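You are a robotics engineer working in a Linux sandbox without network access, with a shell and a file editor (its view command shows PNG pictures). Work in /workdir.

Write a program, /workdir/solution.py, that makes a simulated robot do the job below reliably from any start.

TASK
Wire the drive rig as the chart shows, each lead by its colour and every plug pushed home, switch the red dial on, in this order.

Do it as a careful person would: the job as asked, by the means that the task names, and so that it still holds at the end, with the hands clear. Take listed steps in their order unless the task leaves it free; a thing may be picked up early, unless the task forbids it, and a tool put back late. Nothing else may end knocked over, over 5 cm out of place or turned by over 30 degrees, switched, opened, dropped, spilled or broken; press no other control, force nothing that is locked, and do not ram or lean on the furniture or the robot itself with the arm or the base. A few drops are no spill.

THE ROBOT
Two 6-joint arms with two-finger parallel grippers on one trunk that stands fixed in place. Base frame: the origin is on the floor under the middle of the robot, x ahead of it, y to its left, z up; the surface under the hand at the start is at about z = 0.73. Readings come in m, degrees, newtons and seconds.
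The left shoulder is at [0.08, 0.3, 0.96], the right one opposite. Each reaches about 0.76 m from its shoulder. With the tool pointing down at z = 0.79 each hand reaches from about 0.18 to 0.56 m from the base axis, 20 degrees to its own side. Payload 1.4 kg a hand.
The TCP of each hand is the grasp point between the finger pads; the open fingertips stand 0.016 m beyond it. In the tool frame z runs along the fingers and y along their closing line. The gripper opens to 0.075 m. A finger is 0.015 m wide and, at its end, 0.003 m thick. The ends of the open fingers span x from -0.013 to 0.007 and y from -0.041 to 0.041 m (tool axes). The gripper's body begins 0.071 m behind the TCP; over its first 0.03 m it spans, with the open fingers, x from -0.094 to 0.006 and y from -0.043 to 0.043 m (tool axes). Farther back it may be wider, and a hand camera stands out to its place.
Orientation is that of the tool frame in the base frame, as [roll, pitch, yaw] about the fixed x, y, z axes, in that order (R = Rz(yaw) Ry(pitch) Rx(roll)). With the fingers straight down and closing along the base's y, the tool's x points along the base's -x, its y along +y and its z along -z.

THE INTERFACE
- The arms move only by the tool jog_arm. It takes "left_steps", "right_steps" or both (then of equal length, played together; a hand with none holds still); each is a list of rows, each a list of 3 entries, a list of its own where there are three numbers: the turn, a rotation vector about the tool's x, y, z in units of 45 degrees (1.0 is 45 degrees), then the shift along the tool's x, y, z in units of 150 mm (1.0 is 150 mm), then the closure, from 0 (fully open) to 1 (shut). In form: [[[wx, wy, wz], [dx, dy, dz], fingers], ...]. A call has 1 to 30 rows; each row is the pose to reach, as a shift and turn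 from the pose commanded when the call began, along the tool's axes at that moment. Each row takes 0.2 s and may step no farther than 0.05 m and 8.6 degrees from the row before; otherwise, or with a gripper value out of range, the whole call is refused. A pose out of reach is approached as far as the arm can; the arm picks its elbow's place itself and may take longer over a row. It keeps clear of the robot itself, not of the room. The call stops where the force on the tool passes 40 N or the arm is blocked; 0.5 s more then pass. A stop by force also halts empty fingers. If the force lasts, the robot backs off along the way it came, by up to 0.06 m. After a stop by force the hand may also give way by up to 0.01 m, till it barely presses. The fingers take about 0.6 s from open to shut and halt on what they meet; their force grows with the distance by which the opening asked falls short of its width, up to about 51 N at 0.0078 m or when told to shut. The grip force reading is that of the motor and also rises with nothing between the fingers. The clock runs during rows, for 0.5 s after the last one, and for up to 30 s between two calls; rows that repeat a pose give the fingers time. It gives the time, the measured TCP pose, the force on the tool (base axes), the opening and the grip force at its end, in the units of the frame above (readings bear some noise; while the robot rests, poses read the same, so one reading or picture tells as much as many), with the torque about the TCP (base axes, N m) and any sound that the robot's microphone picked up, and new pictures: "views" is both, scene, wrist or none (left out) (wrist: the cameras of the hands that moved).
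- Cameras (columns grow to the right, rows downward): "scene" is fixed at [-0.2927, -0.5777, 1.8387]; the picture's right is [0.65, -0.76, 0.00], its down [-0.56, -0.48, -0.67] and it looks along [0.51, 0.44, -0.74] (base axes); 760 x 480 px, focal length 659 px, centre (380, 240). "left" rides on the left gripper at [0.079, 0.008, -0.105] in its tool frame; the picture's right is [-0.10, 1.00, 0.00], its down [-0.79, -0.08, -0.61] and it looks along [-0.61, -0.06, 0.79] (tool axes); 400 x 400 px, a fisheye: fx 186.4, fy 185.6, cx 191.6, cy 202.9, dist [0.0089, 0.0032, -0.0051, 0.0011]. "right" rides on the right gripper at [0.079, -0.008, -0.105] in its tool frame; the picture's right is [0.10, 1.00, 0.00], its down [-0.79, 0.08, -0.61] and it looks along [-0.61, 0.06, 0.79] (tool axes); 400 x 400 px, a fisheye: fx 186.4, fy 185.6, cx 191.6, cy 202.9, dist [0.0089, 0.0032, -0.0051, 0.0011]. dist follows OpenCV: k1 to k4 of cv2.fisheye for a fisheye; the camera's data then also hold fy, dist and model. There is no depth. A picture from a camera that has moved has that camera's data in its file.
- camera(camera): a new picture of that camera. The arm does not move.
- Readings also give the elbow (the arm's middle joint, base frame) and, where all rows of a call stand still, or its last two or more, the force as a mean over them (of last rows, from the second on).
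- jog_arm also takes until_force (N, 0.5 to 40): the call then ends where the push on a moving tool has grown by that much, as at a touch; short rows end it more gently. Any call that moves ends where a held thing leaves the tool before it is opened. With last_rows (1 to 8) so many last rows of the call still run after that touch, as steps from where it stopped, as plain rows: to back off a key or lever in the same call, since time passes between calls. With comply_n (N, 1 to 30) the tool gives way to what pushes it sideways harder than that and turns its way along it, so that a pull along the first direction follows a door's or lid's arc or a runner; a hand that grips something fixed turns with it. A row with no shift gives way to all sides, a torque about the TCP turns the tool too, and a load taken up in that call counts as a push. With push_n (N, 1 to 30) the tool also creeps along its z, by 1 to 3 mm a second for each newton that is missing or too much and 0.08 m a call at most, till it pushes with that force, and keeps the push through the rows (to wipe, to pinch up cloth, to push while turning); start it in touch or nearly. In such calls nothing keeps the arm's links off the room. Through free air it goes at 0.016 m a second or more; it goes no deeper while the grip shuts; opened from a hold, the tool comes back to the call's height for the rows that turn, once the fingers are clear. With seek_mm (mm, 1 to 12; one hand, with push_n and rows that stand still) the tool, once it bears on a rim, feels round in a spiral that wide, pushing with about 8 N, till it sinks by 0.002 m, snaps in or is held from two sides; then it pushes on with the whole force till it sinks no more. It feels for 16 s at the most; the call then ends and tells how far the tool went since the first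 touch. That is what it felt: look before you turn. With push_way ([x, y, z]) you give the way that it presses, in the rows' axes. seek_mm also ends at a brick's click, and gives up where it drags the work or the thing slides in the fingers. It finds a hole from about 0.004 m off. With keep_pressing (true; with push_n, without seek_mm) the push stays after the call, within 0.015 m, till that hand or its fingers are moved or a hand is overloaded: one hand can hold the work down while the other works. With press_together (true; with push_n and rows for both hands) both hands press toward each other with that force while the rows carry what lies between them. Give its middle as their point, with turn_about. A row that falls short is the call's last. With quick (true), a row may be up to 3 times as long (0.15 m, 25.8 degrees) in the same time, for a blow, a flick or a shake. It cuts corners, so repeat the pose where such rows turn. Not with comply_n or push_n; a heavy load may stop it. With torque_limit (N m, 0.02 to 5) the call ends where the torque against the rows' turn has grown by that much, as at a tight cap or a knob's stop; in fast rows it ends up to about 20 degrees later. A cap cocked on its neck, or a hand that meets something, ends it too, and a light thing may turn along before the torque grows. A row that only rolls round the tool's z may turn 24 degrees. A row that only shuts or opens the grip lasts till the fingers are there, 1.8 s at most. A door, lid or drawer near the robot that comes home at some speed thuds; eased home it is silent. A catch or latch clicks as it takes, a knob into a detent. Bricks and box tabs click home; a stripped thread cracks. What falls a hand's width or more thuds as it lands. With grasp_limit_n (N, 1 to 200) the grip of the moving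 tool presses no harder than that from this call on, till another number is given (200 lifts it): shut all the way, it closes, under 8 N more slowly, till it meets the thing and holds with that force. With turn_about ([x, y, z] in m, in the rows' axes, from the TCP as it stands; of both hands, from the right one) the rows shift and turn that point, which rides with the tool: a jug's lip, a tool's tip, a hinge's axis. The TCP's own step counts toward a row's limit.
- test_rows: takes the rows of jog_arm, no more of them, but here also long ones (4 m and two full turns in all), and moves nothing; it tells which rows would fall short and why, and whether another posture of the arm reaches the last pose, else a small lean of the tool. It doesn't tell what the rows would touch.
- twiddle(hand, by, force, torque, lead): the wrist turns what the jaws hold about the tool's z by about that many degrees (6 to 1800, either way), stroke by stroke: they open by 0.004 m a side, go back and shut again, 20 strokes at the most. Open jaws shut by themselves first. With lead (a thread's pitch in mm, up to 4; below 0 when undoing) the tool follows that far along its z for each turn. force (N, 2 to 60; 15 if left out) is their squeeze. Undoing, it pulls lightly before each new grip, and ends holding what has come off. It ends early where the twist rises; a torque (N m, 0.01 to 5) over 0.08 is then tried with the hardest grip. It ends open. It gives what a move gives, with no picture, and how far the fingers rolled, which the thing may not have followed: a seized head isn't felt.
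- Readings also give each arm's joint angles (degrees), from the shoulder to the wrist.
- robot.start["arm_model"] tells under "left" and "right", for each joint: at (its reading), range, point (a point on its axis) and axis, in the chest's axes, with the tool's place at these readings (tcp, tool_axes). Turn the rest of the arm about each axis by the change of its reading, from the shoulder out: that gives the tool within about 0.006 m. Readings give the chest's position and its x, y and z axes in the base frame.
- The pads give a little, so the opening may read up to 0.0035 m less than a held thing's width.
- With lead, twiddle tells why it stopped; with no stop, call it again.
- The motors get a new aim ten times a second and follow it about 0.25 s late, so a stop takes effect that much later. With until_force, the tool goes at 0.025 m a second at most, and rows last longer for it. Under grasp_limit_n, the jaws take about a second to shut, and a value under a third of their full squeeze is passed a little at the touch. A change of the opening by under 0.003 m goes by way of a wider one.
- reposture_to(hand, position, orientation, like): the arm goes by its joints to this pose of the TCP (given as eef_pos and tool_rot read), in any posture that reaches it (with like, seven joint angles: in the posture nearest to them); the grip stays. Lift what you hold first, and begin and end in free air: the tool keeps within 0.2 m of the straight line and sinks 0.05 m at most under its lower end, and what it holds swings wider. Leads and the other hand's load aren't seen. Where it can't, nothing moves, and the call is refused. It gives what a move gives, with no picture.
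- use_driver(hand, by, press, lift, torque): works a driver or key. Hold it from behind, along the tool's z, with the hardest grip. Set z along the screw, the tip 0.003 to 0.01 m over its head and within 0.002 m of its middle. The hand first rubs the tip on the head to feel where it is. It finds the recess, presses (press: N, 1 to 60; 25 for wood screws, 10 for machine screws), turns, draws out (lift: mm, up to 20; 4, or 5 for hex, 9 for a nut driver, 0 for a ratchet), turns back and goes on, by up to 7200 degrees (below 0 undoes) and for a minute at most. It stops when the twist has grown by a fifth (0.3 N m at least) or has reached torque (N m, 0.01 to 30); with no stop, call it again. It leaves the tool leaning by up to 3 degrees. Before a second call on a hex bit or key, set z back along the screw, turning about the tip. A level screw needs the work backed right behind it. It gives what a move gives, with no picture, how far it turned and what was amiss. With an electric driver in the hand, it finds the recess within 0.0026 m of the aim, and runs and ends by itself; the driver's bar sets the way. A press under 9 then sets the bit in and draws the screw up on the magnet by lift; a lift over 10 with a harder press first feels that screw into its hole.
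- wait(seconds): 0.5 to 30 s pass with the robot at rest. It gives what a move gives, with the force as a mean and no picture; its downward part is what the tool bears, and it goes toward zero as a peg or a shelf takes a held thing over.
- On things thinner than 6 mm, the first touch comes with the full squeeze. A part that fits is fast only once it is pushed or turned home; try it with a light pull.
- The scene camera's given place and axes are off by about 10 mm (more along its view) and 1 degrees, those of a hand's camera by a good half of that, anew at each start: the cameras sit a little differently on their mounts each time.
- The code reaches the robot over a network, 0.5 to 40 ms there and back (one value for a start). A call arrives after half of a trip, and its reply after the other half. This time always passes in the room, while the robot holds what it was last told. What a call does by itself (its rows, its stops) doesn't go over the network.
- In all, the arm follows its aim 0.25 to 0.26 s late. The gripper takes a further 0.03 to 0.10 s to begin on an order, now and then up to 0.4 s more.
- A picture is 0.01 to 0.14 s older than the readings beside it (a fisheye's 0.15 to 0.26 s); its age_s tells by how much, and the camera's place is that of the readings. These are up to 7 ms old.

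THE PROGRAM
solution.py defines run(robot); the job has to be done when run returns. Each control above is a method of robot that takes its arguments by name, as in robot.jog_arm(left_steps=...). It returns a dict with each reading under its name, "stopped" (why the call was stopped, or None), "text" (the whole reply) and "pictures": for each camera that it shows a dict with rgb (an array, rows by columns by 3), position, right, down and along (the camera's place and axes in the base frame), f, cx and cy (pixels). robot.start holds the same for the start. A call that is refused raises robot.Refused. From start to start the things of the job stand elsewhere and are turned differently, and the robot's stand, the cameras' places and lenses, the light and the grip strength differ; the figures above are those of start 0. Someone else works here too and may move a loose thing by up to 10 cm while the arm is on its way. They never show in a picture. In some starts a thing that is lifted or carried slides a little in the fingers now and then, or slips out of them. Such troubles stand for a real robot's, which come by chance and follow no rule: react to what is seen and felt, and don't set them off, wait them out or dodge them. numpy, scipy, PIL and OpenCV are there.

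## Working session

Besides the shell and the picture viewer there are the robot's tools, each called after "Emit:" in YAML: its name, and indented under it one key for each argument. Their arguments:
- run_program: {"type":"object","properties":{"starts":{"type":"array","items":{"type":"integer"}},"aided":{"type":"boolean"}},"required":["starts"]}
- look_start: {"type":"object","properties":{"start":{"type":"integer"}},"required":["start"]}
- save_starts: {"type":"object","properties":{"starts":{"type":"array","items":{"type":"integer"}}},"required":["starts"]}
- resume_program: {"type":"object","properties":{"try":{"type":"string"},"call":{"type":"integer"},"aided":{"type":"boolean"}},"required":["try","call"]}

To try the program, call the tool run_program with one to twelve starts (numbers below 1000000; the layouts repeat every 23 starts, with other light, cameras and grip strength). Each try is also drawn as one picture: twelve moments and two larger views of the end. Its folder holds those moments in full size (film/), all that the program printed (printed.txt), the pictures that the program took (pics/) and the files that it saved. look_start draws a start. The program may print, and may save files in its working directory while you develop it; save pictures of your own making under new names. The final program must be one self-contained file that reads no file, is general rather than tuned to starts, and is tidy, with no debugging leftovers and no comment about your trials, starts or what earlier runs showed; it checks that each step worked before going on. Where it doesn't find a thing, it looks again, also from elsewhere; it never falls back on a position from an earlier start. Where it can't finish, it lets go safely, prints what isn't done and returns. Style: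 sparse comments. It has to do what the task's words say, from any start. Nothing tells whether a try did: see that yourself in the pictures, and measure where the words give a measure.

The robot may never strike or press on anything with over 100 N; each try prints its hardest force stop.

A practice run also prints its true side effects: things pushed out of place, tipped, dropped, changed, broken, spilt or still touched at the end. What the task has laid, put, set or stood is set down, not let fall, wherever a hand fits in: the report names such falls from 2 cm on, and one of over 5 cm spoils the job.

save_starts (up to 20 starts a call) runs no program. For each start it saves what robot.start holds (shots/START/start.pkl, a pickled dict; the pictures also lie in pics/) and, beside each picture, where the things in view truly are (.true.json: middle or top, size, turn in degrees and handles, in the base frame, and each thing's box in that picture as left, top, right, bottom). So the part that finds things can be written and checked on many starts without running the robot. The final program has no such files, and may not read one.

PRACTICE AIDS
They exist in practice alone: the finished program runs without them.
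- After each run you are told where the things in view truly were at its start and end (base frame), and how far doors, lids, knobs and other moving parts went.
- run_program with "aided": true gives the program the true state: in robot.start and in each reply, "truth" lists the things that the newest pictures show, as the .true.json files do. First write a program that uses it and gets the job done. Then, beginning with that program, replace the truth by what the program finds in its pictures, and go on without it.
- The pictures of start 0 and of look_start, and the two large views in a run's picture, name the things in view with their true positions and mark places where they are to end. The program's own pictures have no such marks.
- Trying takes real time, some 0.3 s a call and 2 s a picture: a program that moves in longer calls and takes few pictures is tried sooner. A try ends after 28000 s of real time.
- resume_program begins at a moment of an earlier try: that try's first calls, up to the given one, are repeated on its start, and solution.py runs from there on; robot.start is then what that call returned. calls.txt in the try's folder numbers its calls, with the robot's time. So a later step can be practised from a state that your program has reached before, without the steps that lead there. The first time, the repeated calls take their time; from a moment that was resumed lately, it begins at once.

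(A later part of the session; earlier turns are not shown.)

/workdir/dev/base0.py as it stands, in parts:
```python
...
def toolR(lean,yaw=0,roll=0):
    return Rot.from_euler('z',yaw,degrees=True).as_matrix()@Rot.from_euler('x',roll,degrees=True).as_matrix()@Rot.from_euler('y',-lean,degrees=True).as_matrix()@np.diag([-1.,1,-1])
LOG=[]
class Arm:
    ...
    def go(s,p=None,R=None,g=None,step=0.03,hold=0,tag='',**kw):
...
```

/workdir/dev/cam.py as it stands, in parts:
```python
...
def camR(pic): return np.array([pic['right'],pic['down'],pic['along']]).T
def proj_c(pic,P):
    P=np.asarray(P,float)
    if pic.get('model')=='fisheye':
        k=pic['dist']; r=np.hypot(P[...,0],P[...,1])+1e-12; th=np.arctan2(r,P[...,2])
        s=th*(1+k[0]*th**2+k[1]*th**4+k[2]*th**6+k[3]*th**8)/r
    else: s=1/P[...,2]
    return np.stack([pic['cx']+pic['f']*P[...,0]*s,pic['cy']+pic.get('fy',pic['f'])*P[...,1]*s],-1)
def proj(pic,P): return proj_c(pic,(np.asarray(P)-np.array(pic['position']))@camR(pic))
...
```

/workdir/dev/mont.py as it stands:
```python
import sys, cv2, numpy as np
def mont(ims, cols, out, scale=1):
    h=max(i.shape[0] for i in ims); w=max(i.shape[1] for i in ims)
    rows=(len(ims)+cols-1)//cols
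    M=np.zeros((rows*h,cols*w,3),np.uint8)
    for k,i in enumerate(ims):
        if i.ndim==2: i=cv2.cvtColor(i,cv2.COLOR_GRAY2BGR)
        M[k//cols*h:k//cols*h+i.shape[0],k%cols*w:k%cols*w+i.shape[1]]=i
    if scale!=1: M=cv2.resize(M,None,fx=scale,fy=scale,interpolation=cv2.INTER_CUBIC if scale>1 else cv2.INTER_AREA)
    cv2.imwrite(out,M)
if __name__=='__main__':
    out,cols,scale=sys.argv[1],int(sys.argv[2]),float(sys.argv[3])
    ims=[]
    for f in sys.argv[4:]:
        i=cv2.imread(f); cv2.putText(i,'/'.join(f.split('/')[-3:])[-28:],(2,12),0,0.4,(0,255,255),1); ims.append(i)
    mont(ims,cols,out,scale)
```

Emit:
run_program:
  starts: [5]
  aided: true

```text
start 5: the program ran to its end; ended at 93 s after 62 calls; force stops 0; side effects: none; picture: runs/005_start5/film.png
truly, at the start (base frame, m): green lead middle [0.316, 0.017, 0.741]; green plug middle [0.425, 0.049, 0.745], turned 90.0 degrees; green plug middle [0.425, -0.015, 0.745], turned 90.0 degrees; red lead middle [0.316, 0.285, 0.741]; red plug middle [0.425, 0.317, 0.745], turned 90.0 degrees; red plug middle [0.425, 0.253, 0.745], turned 90.0 degrees; white lead middle [0.316, -0.251, 0.741]; white plug middle [0.425, -0.219, 0.745], turned 90.0 degrees; white plug middle [0.425, -0.283, 0.745], turned 90.0 degrees; blue lead middle [0.316, -0.385, 0.741]; blue plug middle [0.425, -0.353, 0.745], turned 90.0 degrees; blue plug middle [0.425, -0.417, 0.745], turned 90.0 degrees; yellow lead middle [0.316, 0.151, 0.741]; yellow plug middle [0.425, 0.183, 0.745], turned 90.0 degrees; yellow plug middle [0.425, 0.119, 0.745], turned 90.0 degrees; orange lead middle [0.316, -0.117, 0.741]
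truly, at the end (base frame, m): green lead middle [0.316, 0.017, 0.741]; green plug middle [0.425, 0.049, 0.745], turned 90.0 degrees; green plug middle [0.425, -0.015, 0.745], turned 90.0 degrees; red lead middle [0.316, 0.285, 0.741]; red plug middle [0.425, 0.317, 0.745], turned 90.0 degrees; red plug middle [0.425, 0.253, 0.745], turned 90.0 degrees; white lead middle [0.316, -0.251, 0.741]; white plug middle [0.425, -0.219, 0.745], turned 90.0 degrees; white plug middle [0.425, -0.283, 0.745], turned 90.0 degrees; blue lead middle [0.316, -0.385, 0.741]; blue plug middle [0.425, -0.353, 0.745], turned 90.0 degrees; blue plug middle [0.425, -0.417, 0.745], turned 90.0 degrees; yellow lead middle [0.316, 0.151, 0.741]; yellow plug middle [0.425, 0.183, 0.745], turned 90.0 degrees; yellow plug middle [0.425, 0.119, 0.745], turned 90.0 degrees; orange lead middle [0.316, -0.117, 0.741]
 1.1 cmd [ 0.48 -0.2   0.86] err mm [-1.2 -2.6  1.4] deg [-0.2 -0.2  0.3] F [-2.8, -2.0, -0.5] w 0.0147 0.0 None
44  right t 68.7 real 1.2 cmd [ 0.37 -0.2   0.82] err mm [ 0.  -1.7 -1.7] deg [0.  0.2 0.1] F [2.2, -0.1, -0.1] w 0.0338 0.0 None
45  right t 70.2 real 1.0 cmd [ 0.44  -0.2    0.785] err mm [-2.1  0.8  0.6] deg [ 0.2  0.2 -0. ] F [-1.4, 0.3, 0.9] w 0.0147 0.1 None
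46  right t 71.0 real 0.3 cmd [ 0.44 -0.19  0.79] err mm [-1.4 -2.  -1.3] deg [0.2 0.1 0.2] F [-1.9, -1.5, 0.1] w 0.0147 0.1 None
47  right t 72.1 real 0.9 cmd [ 0.44  -0.2    0.785] err mm [0.7 1.4 1.9] deg [ 0.2 -0.3  0.1] F [1.1, 0.4, 0.1] w 0.0147 0.0 None
48  right t 73.2 real 0.6 cmd [ 0.42 -0.2   0.87] err mm [-1.1 -0.1 -5.1] deg [-0.2  0.2  0.3] F [-1.0, -0.8, -3.1] w 0.0147 0.1 None
49  right t 74.9 real 1.2 cmd [ 0.48 -0.12  0.86] err mm [-1.  -2.9  0.4] deg [-0.  -0.2 -0.1] F [-2.9, -1.4, -0.2] w 0.0147 0.0 None
50  right t 76.6 real 1.2 cmd [ 0.37 -0.12  0.82] err mm [ 0.7  0.8 -1.9] deg [0.1 0.3 0.3] F [1.9, 1.4, -0.7] w 0.0338 0.1 None
51  right t 78.4 real 1.1 cmd [ 0.44  -0.12   0.785] err mm [0.  1.2 0.9] deg [ 0.4 -0.1 -0.2] F [-2.0, -0.2, -0.6] w 0.0147 0.0 None
52  right t 79.1 real 0.5 cmd [ 0.44 -0.11  0.79] err mm [ 0.4 -0.7  1.6] deg [ 0.2 -0.2 -0.2] F [2.6, -0.2, -0.3] w 0.0147 0.0 None
53  right t 80.2 real 0.9 cmd [ 0.44  -0.12   0.785] err mm [-0.1  1.   1.2] deg [-0.  -0.1 -0.2] F [0.5, 0.4, -0.5] w 0.0147 0.1 None
54  right t 81.3 real 0.5 cmd [ 0.42 -0.12  0.87] err mm [-0.3 -0.8 -3.4] deg [-0.5  0.2 -0.1] F [-1.5, -2.4, -3.4] w 0.0147 0.1 None
55  right t 83.1 real 1.2 cmd [ 0.48 -0.04  0.86] err mm [ 0.5 -1.5  1.5] deg [-0.2 -0.3 -0.1] F [-4.0, -2.3, 0.0] w 0.0147 0.1 None
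56  right t 84.8 real 1.2 cmd [ 0.37 -0.04  0.82] err mm [-0.1 -1.  -2.5] deg [-0.4  0.6  0.1] F [2.2, 0.9, -0.4] w 0.0338 0.0 None
57  right t 86.7 real 1.3 cmd [ 0.44  -0.04   0.785] err mm [0.2 2.6 4.1] deg [ 0.6 -0.2  0.1] F [-0.9, 0.7, 1.3] w 0.0147 0.0 None
58  right t 87.4 real 0.4 cmd [ 0.44 -0.03  0.79] err mm [ 1.  -1.7  0.9] deg [ 0.4 -0.1  0.1] F [-1.4, -1.8, 1.0] w 0.0147 0.0 None
59  right t 88.6 real 1.0 cmd [ 0.44  -0.04   0.785] err mm [-0.7  1.6 -0.9] deg [ 0.  -0.   0.1] F [0.7, 0.9, 0.3] w 0.0147 0.0 None
60  right t 89.7 real 0.6 cmd [ 0.42 -0.04  0.87] err mm [ 0.  -2.5 -4.8] deg [-0.5  0.1  0.1] F [-3.6, -3.5, -1.9] w 0.0147 0.1 None
61  right t 93.2 real 2.1 cmd [ 0.3  -0.4   0.88] err mm [0.9 0.3 1.1] deg [-0.  -0.5 -0.2] F [-1.2, 0.8, -0.6] w 0.0377 0.0 None
```

```bash
cd /workdir; cat > dev/ba0.py <<'E'
import sys; sys.path.insert(0,'/workdir/dev')
from kin import *; from cam import *
from scipy.optimize import least_squares
import itertools, cv2
from mont import mont
np.set_printoptions(precision=4,suppress=True,linewidth=200)
PY=np.array([.367,.303,.233,.169,.099,.035,-.035,-.099,-.169,-.233,-.303,-.367]); PC='rryyggoowwbb'
PX=-0.06
def masks(rgb):
    h=cv2.cvtColor(cv2.GaussianBlur(rgb,(0,0),0.7),cv2.COLOR_RGB2HSV).astype(int); H,S,V=h[...,0],h[...,1],h[...,2]
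    return dict(r=((H<5)|(H>170))&(S>110),y=(H>20)&(H<32)&(S>150),g=(H>55)&(H<80)&(S>110),o=(H>6)&(H<16)&(S>170),b=(H>106)&(H<120)&(S>170),w=(S<40)&(V>85))
out=[]
for run,yaw,o in (('004_start2',np.radians(1.18),[.4145,-.059,.738]),('005_start5',0,[.425,-.05,.738])):
  L=pickle.load(open(f'runs/{run}/log.pkl','rb'))
  Rw=Rot.from_euler('z',yaw).as_matrix(); o=o-Rw@[PX,0,0]
  prev={}
  for i,e in sorted(enumerate(L),key=lambda a:a[1]['cp'][0]):
    if e['hand'] not in e['r']['pictures']: continue
    pic=dict(e['r']['pictures'][e['hand']]); M=masks(pic['rgb'])
    R0=Rw.T@Rot.from_matrix(camR(pic)).as_matrix(); p0=Rw.T@(pic['position']-o)
    P=[];U=[]
    for y,c in zip(PY,PC):
        X=np.array([PX,y,.0075]); Xc=(X-p0)@R0; u=proj_c(pic,Xc)
        if np.hypot(u[0]-pic['cx'],u[1]-pic['cy'])>180: continue
        k=max(3,int(186*0.009/np.linalg.norm(Xc)))|1
        m=cv2.morphologyEx(M[c].astype(np.uint8),cv2.MORPH_OPEN,cv2.getStructuringElement(cv2.MORPH_ELLIPSE,(k,k)))
        n,lab,st,cen=cv2.connectedComponentsWithStats(m)
        if n<2: continue
        d=np.linalg.norm(cen[1:]-u,axis=1)
        if d.min()<20: P.append(X);U.append(cen[1+d.argmin()])
    P=np.array(P).reshape(-1,3);U=np.array(U).reshape(-1,2)
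    near=[v for v in out if v['run']==run and v['hand']==e['hand'] and len(v['P'])>=5]
    x0=min(near,key=lambda v:np.linalg.norm(v['p0']-p0))['x'] if near else np.zeros(6)
    def f(x):
        R=Rot.from_rotvec(x[3:]).as_matrix()@R0
        return np.r_[(proj_c(pic,(P-p0-x[:3])@R)-U).ravel(),(x-x0)[:3]/0.01,(x-x0)[3:]/0.05]
    s=least_squares(f,x0,loss='soft_l1')
    out.append(dict(pic=pic,run=run,i=i,x=s.x,R=Rot.from_rotvec(s.x[3:]).as_matrix()@R0,p=p0+s.x[:3],R0=R0,p0=p0,P=P,U=U,hand=e['hand'],w=e['r'][e['hand']+'_gripper_width'],r={k:v for k,v in e['r'].items() if k!='pictures'},Rw=Rw,o=o))
out.sort(key=lambda v:(v['run'],v['i']))
pickle.dump(out,open('dev/ba0.pkl','wb'))
D={v['i']:v for v in out if v['run'][:3]=='005'}
ims=[]
for i,z in ((6,.058),(12,.058),(18,.07),(49,.07),(43,.058),(37,.058)):
    Y,X=np.meshgrid(np.arange(.36,-.36,-.0004),np.arange(.1,-.01,-.0004))
    v=D[i]; u=proj_c(v['pic'],(np.stack([X,Y,0*X+z],-1)-v['p'])@v['R']).astype(np.float32)
    ims.append(cv2.remap(v['pic']['rgb'][:,:,::-1],u[...,0],u[...,1],cv2.INTER_CUBIC))
mont(ims,1,'v/a.png')
E
python3 dev/ba0.py
```

```text
(no output)
```

View /workdir/v/a.png

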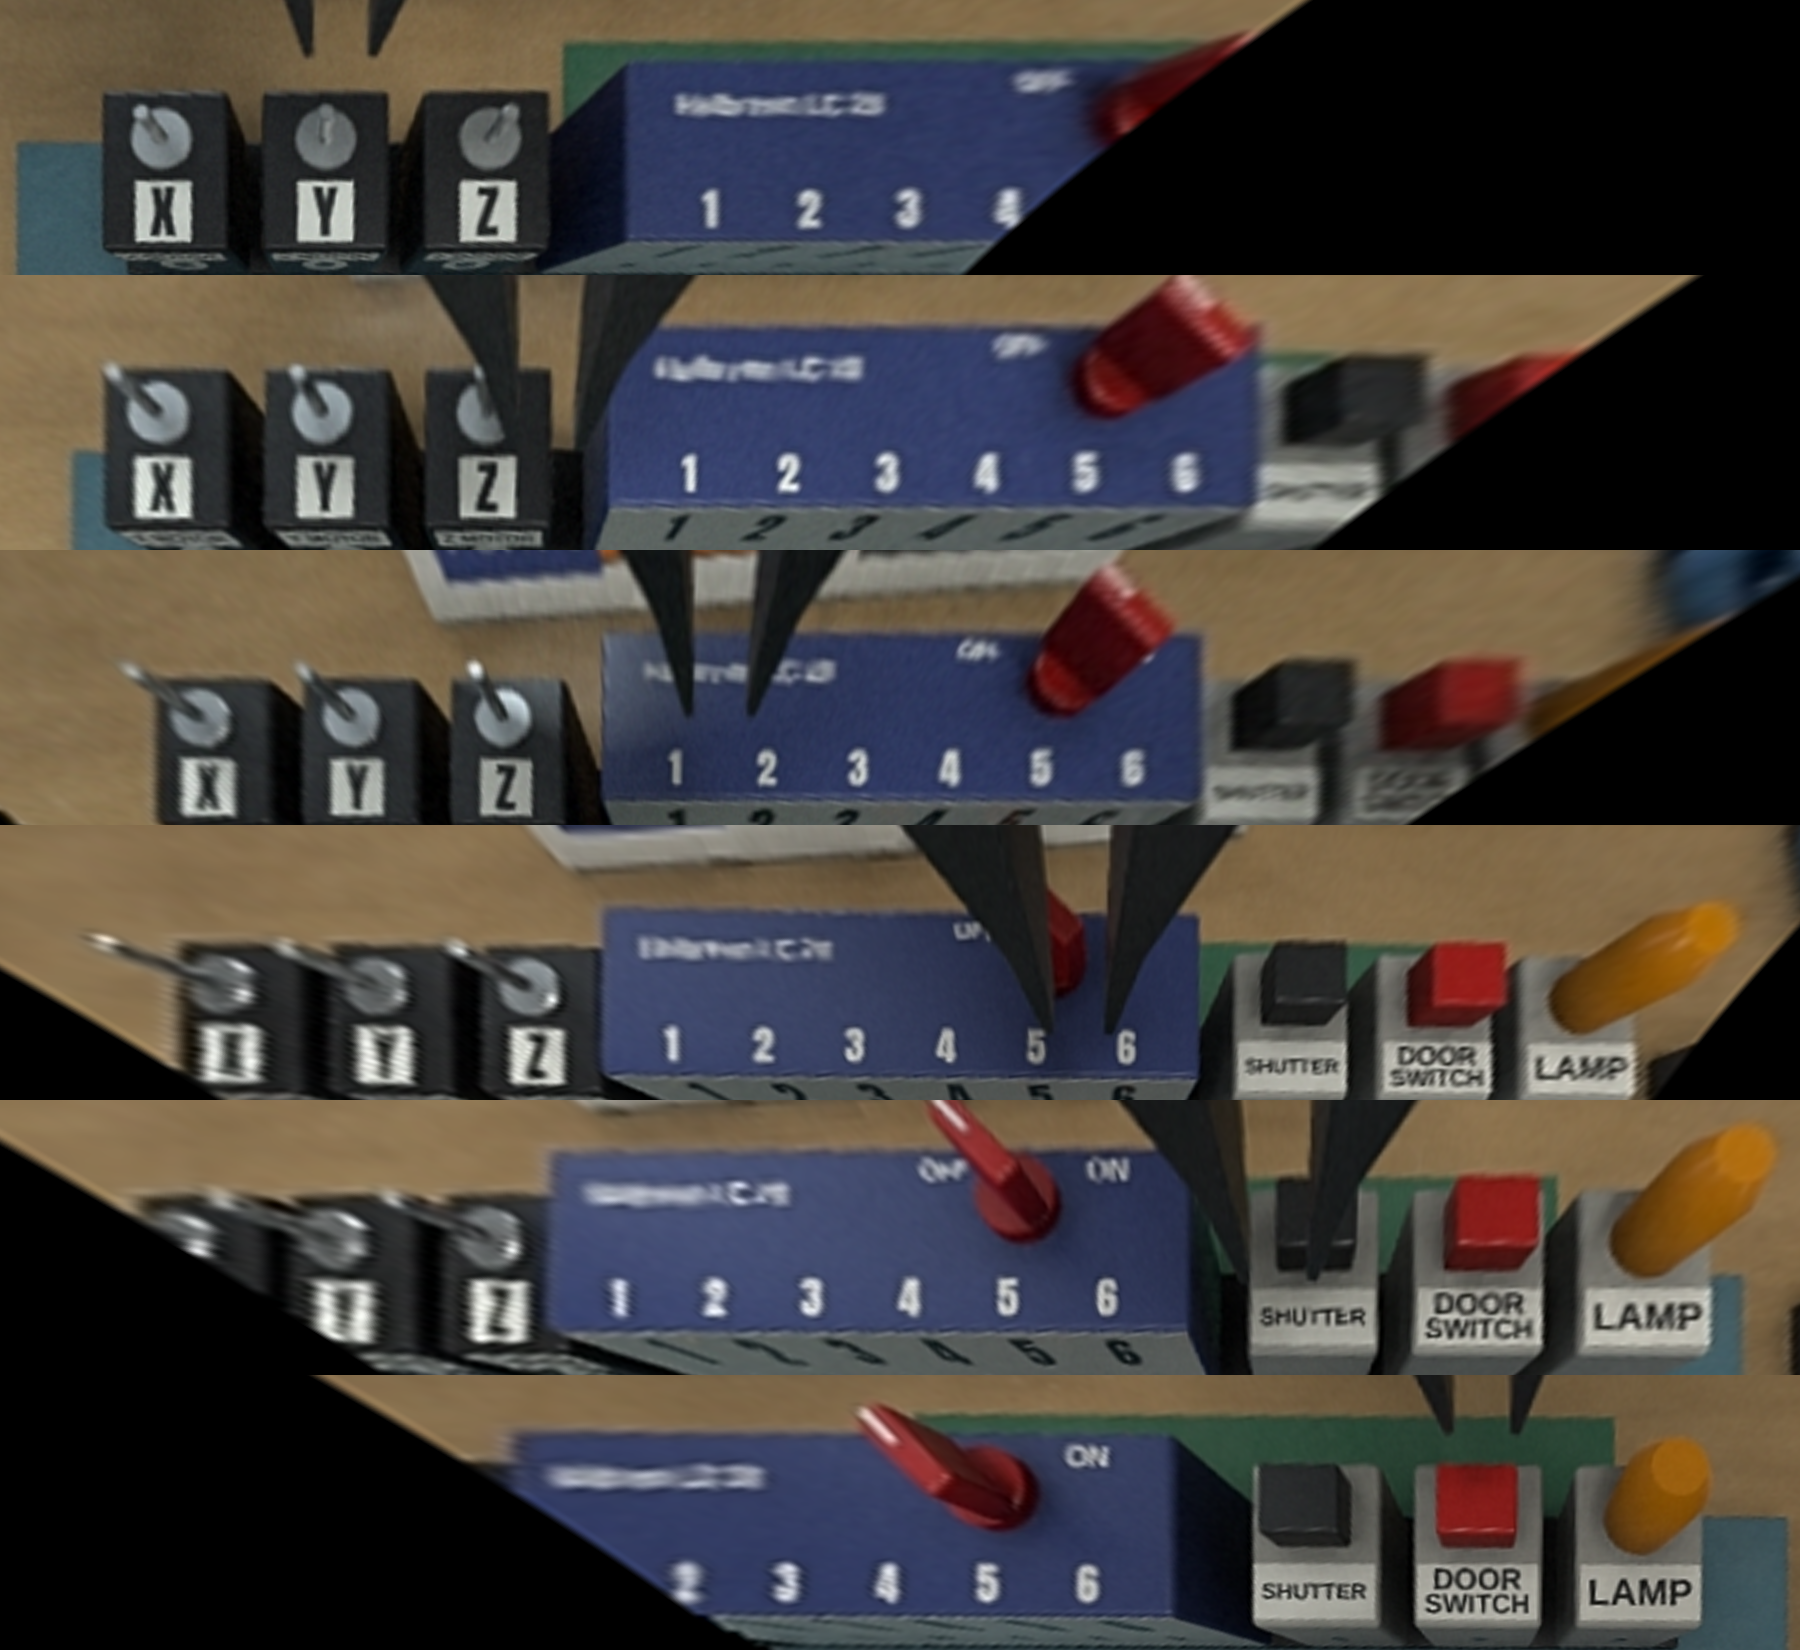

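```bash
cd /workdir; cat dev/base0.py - > solution.py <<'E'
def run(robot):
    L=Arm(robot,'left'); R=Arm(robot,'right')
    for A,y in ((L,0.2),(R,-0.3)):
        for g in (0,0.3,0.6,0.8):
            A.go([0.33,y,0.79],toolR(-10),g=g,views='wrist',hold=3)
    L.go([0.36,0.0,0.82],toolR(25),g=0.8,views='none')
    R.go([0.36,-0.12,0.85],toolR(35,80),g=0,views='none')
    R.go([0.36,-0.09,0.86],toolR(45,90),g=0,views='wrist',hold=2)
    R.go([0.30,-0.10,0.88],toolR(45,90),g=0,views='wrist',hold=2)
    pickle.dump(LOG,open('log.pkl','wb'))
E
```

```text
(no output)
```

Emit:
run_program:
  starts: [3]
  aided: true

```text
start 3: the program ran to its end; ended at 22 s after 12 calls; force stops 0; side effects: none; picture: runs/006_start3/film.png
truly, at the start (base frame, m): green lead middle [0.309, 0.013, 0.741]; green plug middle [0.417, 0.047, 0.745], turned 91.0 degrees; green plug middle [0.418, -0.017, 0.745], turned 91.0 degrees; red lead middle [0.305, 0.281, 0.741]; red plug middle [0.413, 0.315, 0.745], turned 91.0 degrees; red plug middle [0.414, 0.251, 0.745], turned 91.0 degrees; white lead middle [0.314, -0.255, 0.741]; white plug middle [0.422, -0.221, 0.745], turned 91.0 degrees; white plug middle [0.423, -0.285, 0.745], turned 91.0 degrees; blue lead middle [0.316, -0.389, 0.741]; blue plug middle [0.424, -0.355, 0.745], turned 91.0 degrees; blue plug middle [0.425, -0.419, 0.745], turned 91.0 degrees; yellow lead middle [0.307, 0.147, 0.741]; yellow plug middle [0.415, 0.181, 0.745], turned 91.0 degrees; yellow plug middle [0.416, 0.117, 0.745], turned 91.0 degrees; orange lead middle [0.312, -0.121, 0.741]
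truly, at the end (base frame, m): green lead middle [0.309, 0.013, 0.741]; green plug middle [0.417, 0.047, 0.745], turned 91.0 degrees; green plug middle [0.418, -0.017, 0.745], turned 91.0 degrees; red lead middle [0.305, 0.281, 0.741]; red plug middle [0.413, 0.315, 0.745], turned 91.0 degrees; red plug middle [0.414, 0.251, 0.745], turned 91.0 degrees; white lead middle [0.314, -0.255, 0.741]; white plug middle [0.422, -0.221, 0.745], turned 91.0 degrees; white plug middle [0.423, -0.285, 0.745], turned 91.0 degrees; blue lead middle [0.316, -0.389, 0.741]; yellow lead middle [0.307, 0.147, 0.741]; yellow plug middle [0.415, 0.181, 0.745], turned 91.0 degrees; yellow plug middle [0.416, 0.117, 0.745], turned 91.0 degrees; orange lead middle [0.312, -0.121, 0.741]; orange plug middle [0.419, -0.087, 0.745], turned 91.0 degrees; orange plug middle [0.421, -0.151, 0.745], turned 91.0 degrees
0  left t 2.4 real 1.6 cmd [0.33 0.2  0.79] err mm [1.2 2.  1.6] deg [-0.  -0.2 -0.3] F [0.3, 0.2, 1.0] w 0.0749 0.1 None
1  left t 3.9 real 1.0 cmd [0.33 0.2  0.79] err mm [-0.3  1.5  0. ] deg [ 0.1 -0.2  0.1] F [0.4, -0.2, 0.1] w 0.0531 0.1 None
2  left t 5.4 real 1.1 cmd [0.33 0.2  0.79] err mm [-0.4  1.5  0. ] deg [ 0.1 -0.2  0.1] F [0.1, 0.1, -0.5] w 0.0301 0.1 None
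3  left t 6.9 real 1.0 cmd [0.33 0.2  0.79] err mm [-0.4  1.4  0. ] deg [ 0.2 -0.2  0.1] F [-0.1, 0.7, 0.6] w 0.015 0.0 None
4  right t 8.8 real 1.3 cmd [ 0.33 -0.3   0.79] err mm [0.4 0.3 3. ] deg [-0.1 -0.   0.2] F [0.2, 0.1, -0.2] w 0.0749 0.0 None
5  right t 10.4 real 1.0 cmd [ 0.33 -0.3   0.79] err mm [0.1 0.3 2.2] deg [-0.1 -0.   0.3] F [0.9, 0.2, 0.1] w 0.0531 0.1 None
6  right t 11.9 real 1.0 cmd [ 0.33 -0.3   0.79] err mm [0.  0.4 2.2] deg [-0.1 -0.   0. ] F [1.1, 0.7, 0.1] w 0.0301 0.0 None
7  right t 13.4 real 1.2 cmd [ 0.33 -0.3   0.79] err mm [0.  0.2 2.2] deg [-0.1 -0.   0. ] F [0.4, 0.9, -0.2] w 0.015 0.1 None
8  left t 15.3 real 1.0 cmd [0.36 0.   0.82] err mm [-1.1  2.2  0.5] deg [-0.1  0.4 -0.4] F [-4.6, 6.1, 1.0] w 0.015 0.1 None
9  right t 18.9 real 1.6 cmd [ 0.36 -0.12  0.85] err mm [-1.  -1.8 -2.3] deg [-0.4  0.6 -0.5] F [-3.9, -1.1, -0.7] w 0.0749 0.0 None
10  right t 20.4 real 2.5 cmd [ 0.36 -0.09  0.86] err mm [-1.1 -1.   1. ] deg [-0.4 -0.1 -0.1] F [-2.2, -0.5, 0.6] w 0.0749 0.0 None
11  right t 21.9 real 1.2 cmd [ 0.3  -0.1   0.88] err mm [2.7 1.5 0.9] deg [ 0.  -0.3  0.2] F [0.7, -1.0, 0.1] w 0.0749 0.1 None
```

```bash
cd /workdir; python3 - <<'E'
import sys; sys.path.insert(0,'/workdir/dev')
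from kin import *; from cam import *
import cv2
from mont import mont
np.set_printoptions(precision=4,suppress=True,linewidth=200)
L=pickle.load(open('runs/006_start3/log.pkl','rb'))
ims=[]
for i in (0,4,11):
    e=L[i]; im=e['r']['pictures'][e['hand']]['rgb'][::-1,::-1,::-1]
    im=(255*(im/255.)**0.7).astype(np.uint8)
    ims.append(cv2.resize(im,None,fx=1.5,fy=1.5,interpolation=cv2.INTER_CUBIC))
for h in ('left','right'):
    acc=[]
    for s in range(23):
        d=pickle.load(open(f'shots/{s}/start.pkl','rb')); pic=d['pictures'][h]
        Rt=Rot.from_euler('xyz',d[h+'_tool_rot'],degrees=True).as_matrix()
        if s<3: print(h,Rt.T@(pic['position']-d[h+'_eef_pos']),(Rt.T@camR(pic)).T.ravel())
        X,Z=np.meshgrid(np.arange(.03,-.09,-.0002),np.arange(-.09,.03,.0002))
        P=np.stack([X,0*X+(-.0375 if h=='left' else .0375),Z],-1)@Rt.T+d[h+'_eef_pos']
        u=proj(pic,P).astype(np.float32)
        acc.append(cv2.remap(pic['rgb'][:,:,::-1],u[...,0],u[...,1],cv2.INTER_CUBIC))
    im=(255*(np.mean(acc,0)/255.)**0.7).astype(np.uint8)
    im[::50,::4]=255; im[::4,::50]=255; cv2.circle(im,(150,450),4,(0,0,255),-1)
    ims.append(im[:600,:600])
mont(ims,3,'v/a.png')
E
```

```text
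left [ 0.0793  0.0081 -0.1046] [-0.0967  0.9953  0.0016 -0.7865 -0.0755 -0.6129 -0.6099 -0.0606  0.7902]
left [ 0.0792  0.0079 -0.1046] [-0.099   0.9951  0.0007 -0.7875 -0.0779 -0.6113 -0.6082 -0.0611  0.7914]
left [ 0.0794  0.008  -0.1042] [-0.0986  0.9951  0.0015 -0.7877 -0.077  -0.6113 -0.6083 -0.0615  0.7914]
right [ 0.0795 -0.0081 -0.1049] [ 0.0982  0.9952  0.0011 -0.7865  0.0781 -0.6127 -0.6099  0.0593  0.7903]
right [ 0.0793 -0.0079 -0.1052] [ 0.0952  0.9955 -0.0004 -0.788   0.0751 -0.611  -0.6083  0.0584  0.7916]
right [ 0.0794 -0.0082 -0.1051] [ 0.0965  0.9953  0.0011 -0.7875  0.077  -0.6114 -0.6088  0.0581  0.7912]
```

View /workdir/v/a.png

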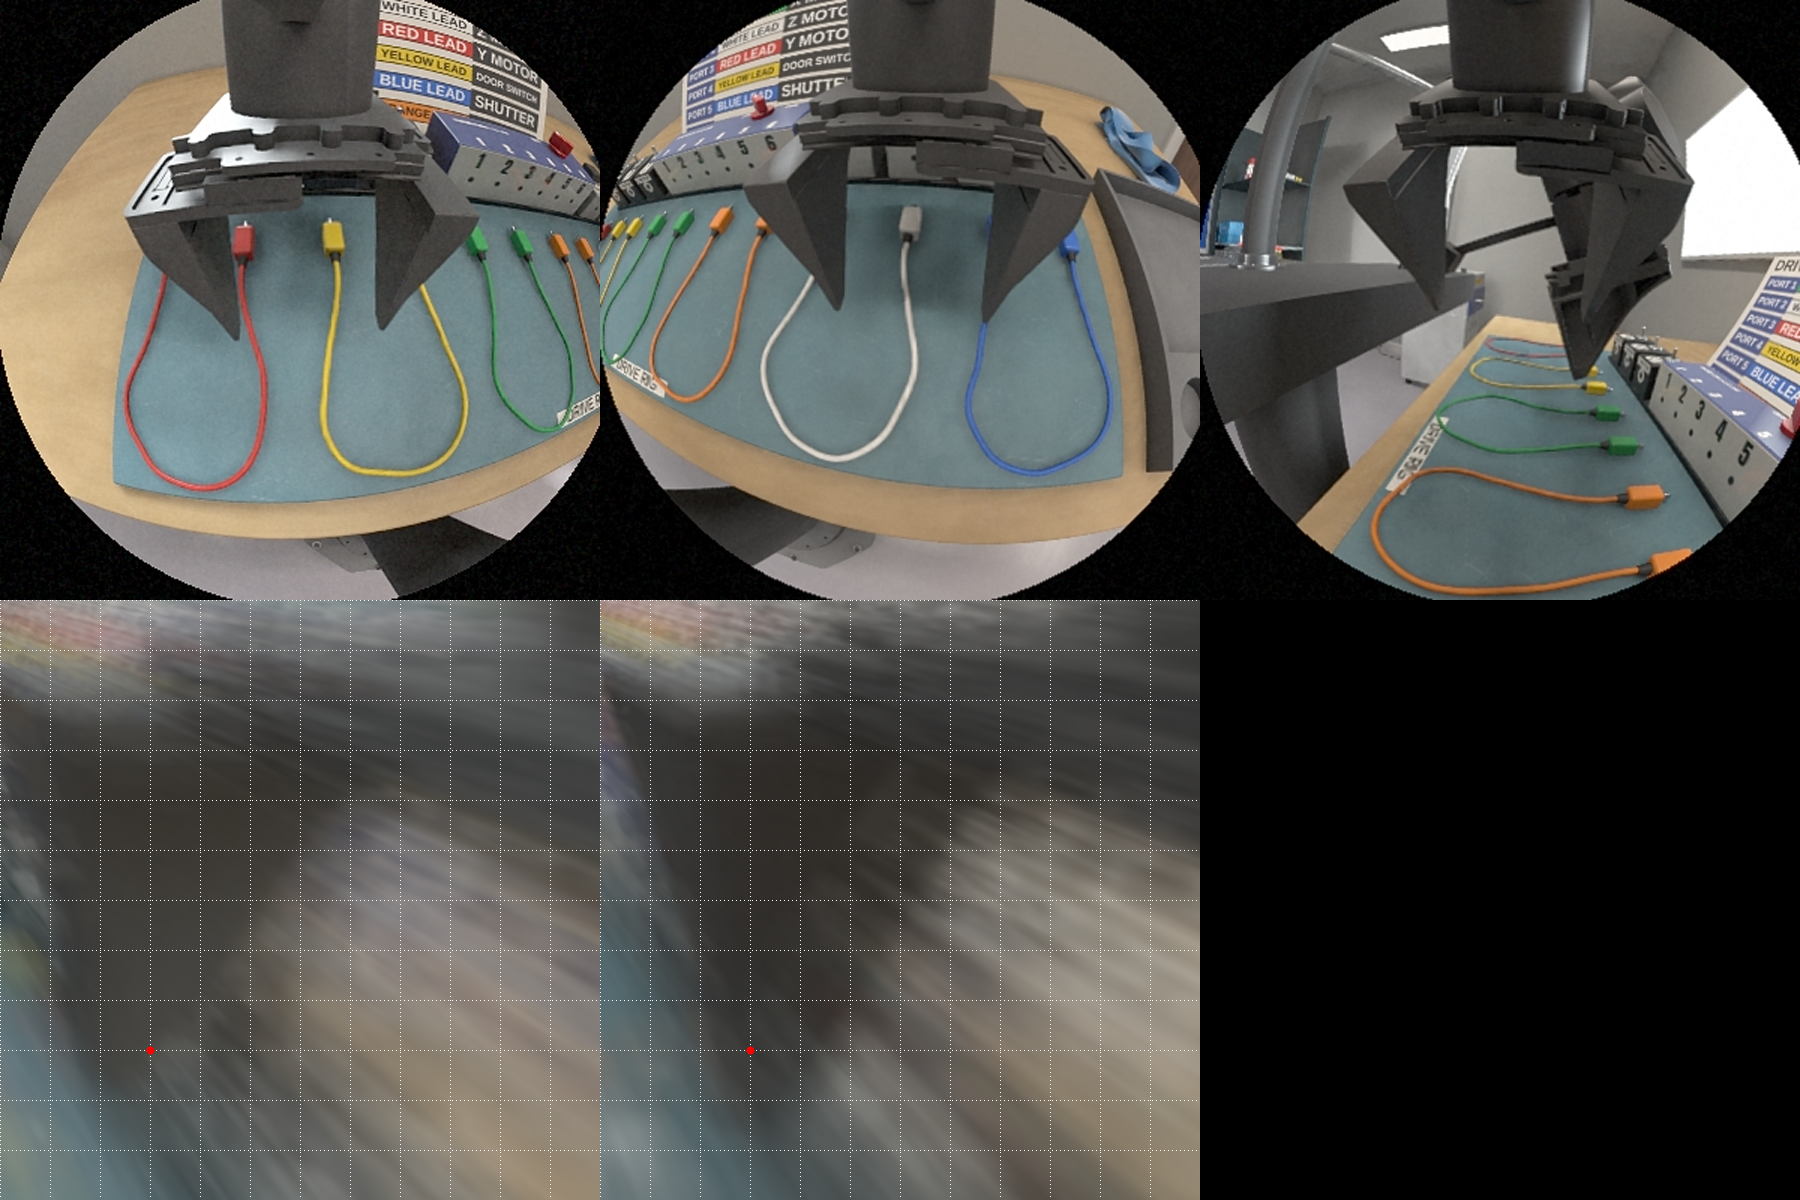

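```bash
cd /workdir; python3 - <<'E'
import sys; sys.path.insert(0,'/workdir/dev')
from kin import *; from cam import *
import cv2
from mont import mont
L=pickle.load(open('runs/006_start3/log.pkl','rb'))
ims=[]
for i in (0,3):
    e=L[i]; im=e['r']['pictures'][e['hand']]['rgb'][160:300,70:330,::-1]
    im=(255*(im/255.)**0.6).astype(np.uint8)
    im=cv2.resize(im,None,fx=6,fy=6,interpolation=cv2.INTER_CUBIC)
    ims.append(im)
mont(ims,1,'v/a.png')
E
```

```text
(no output)
```

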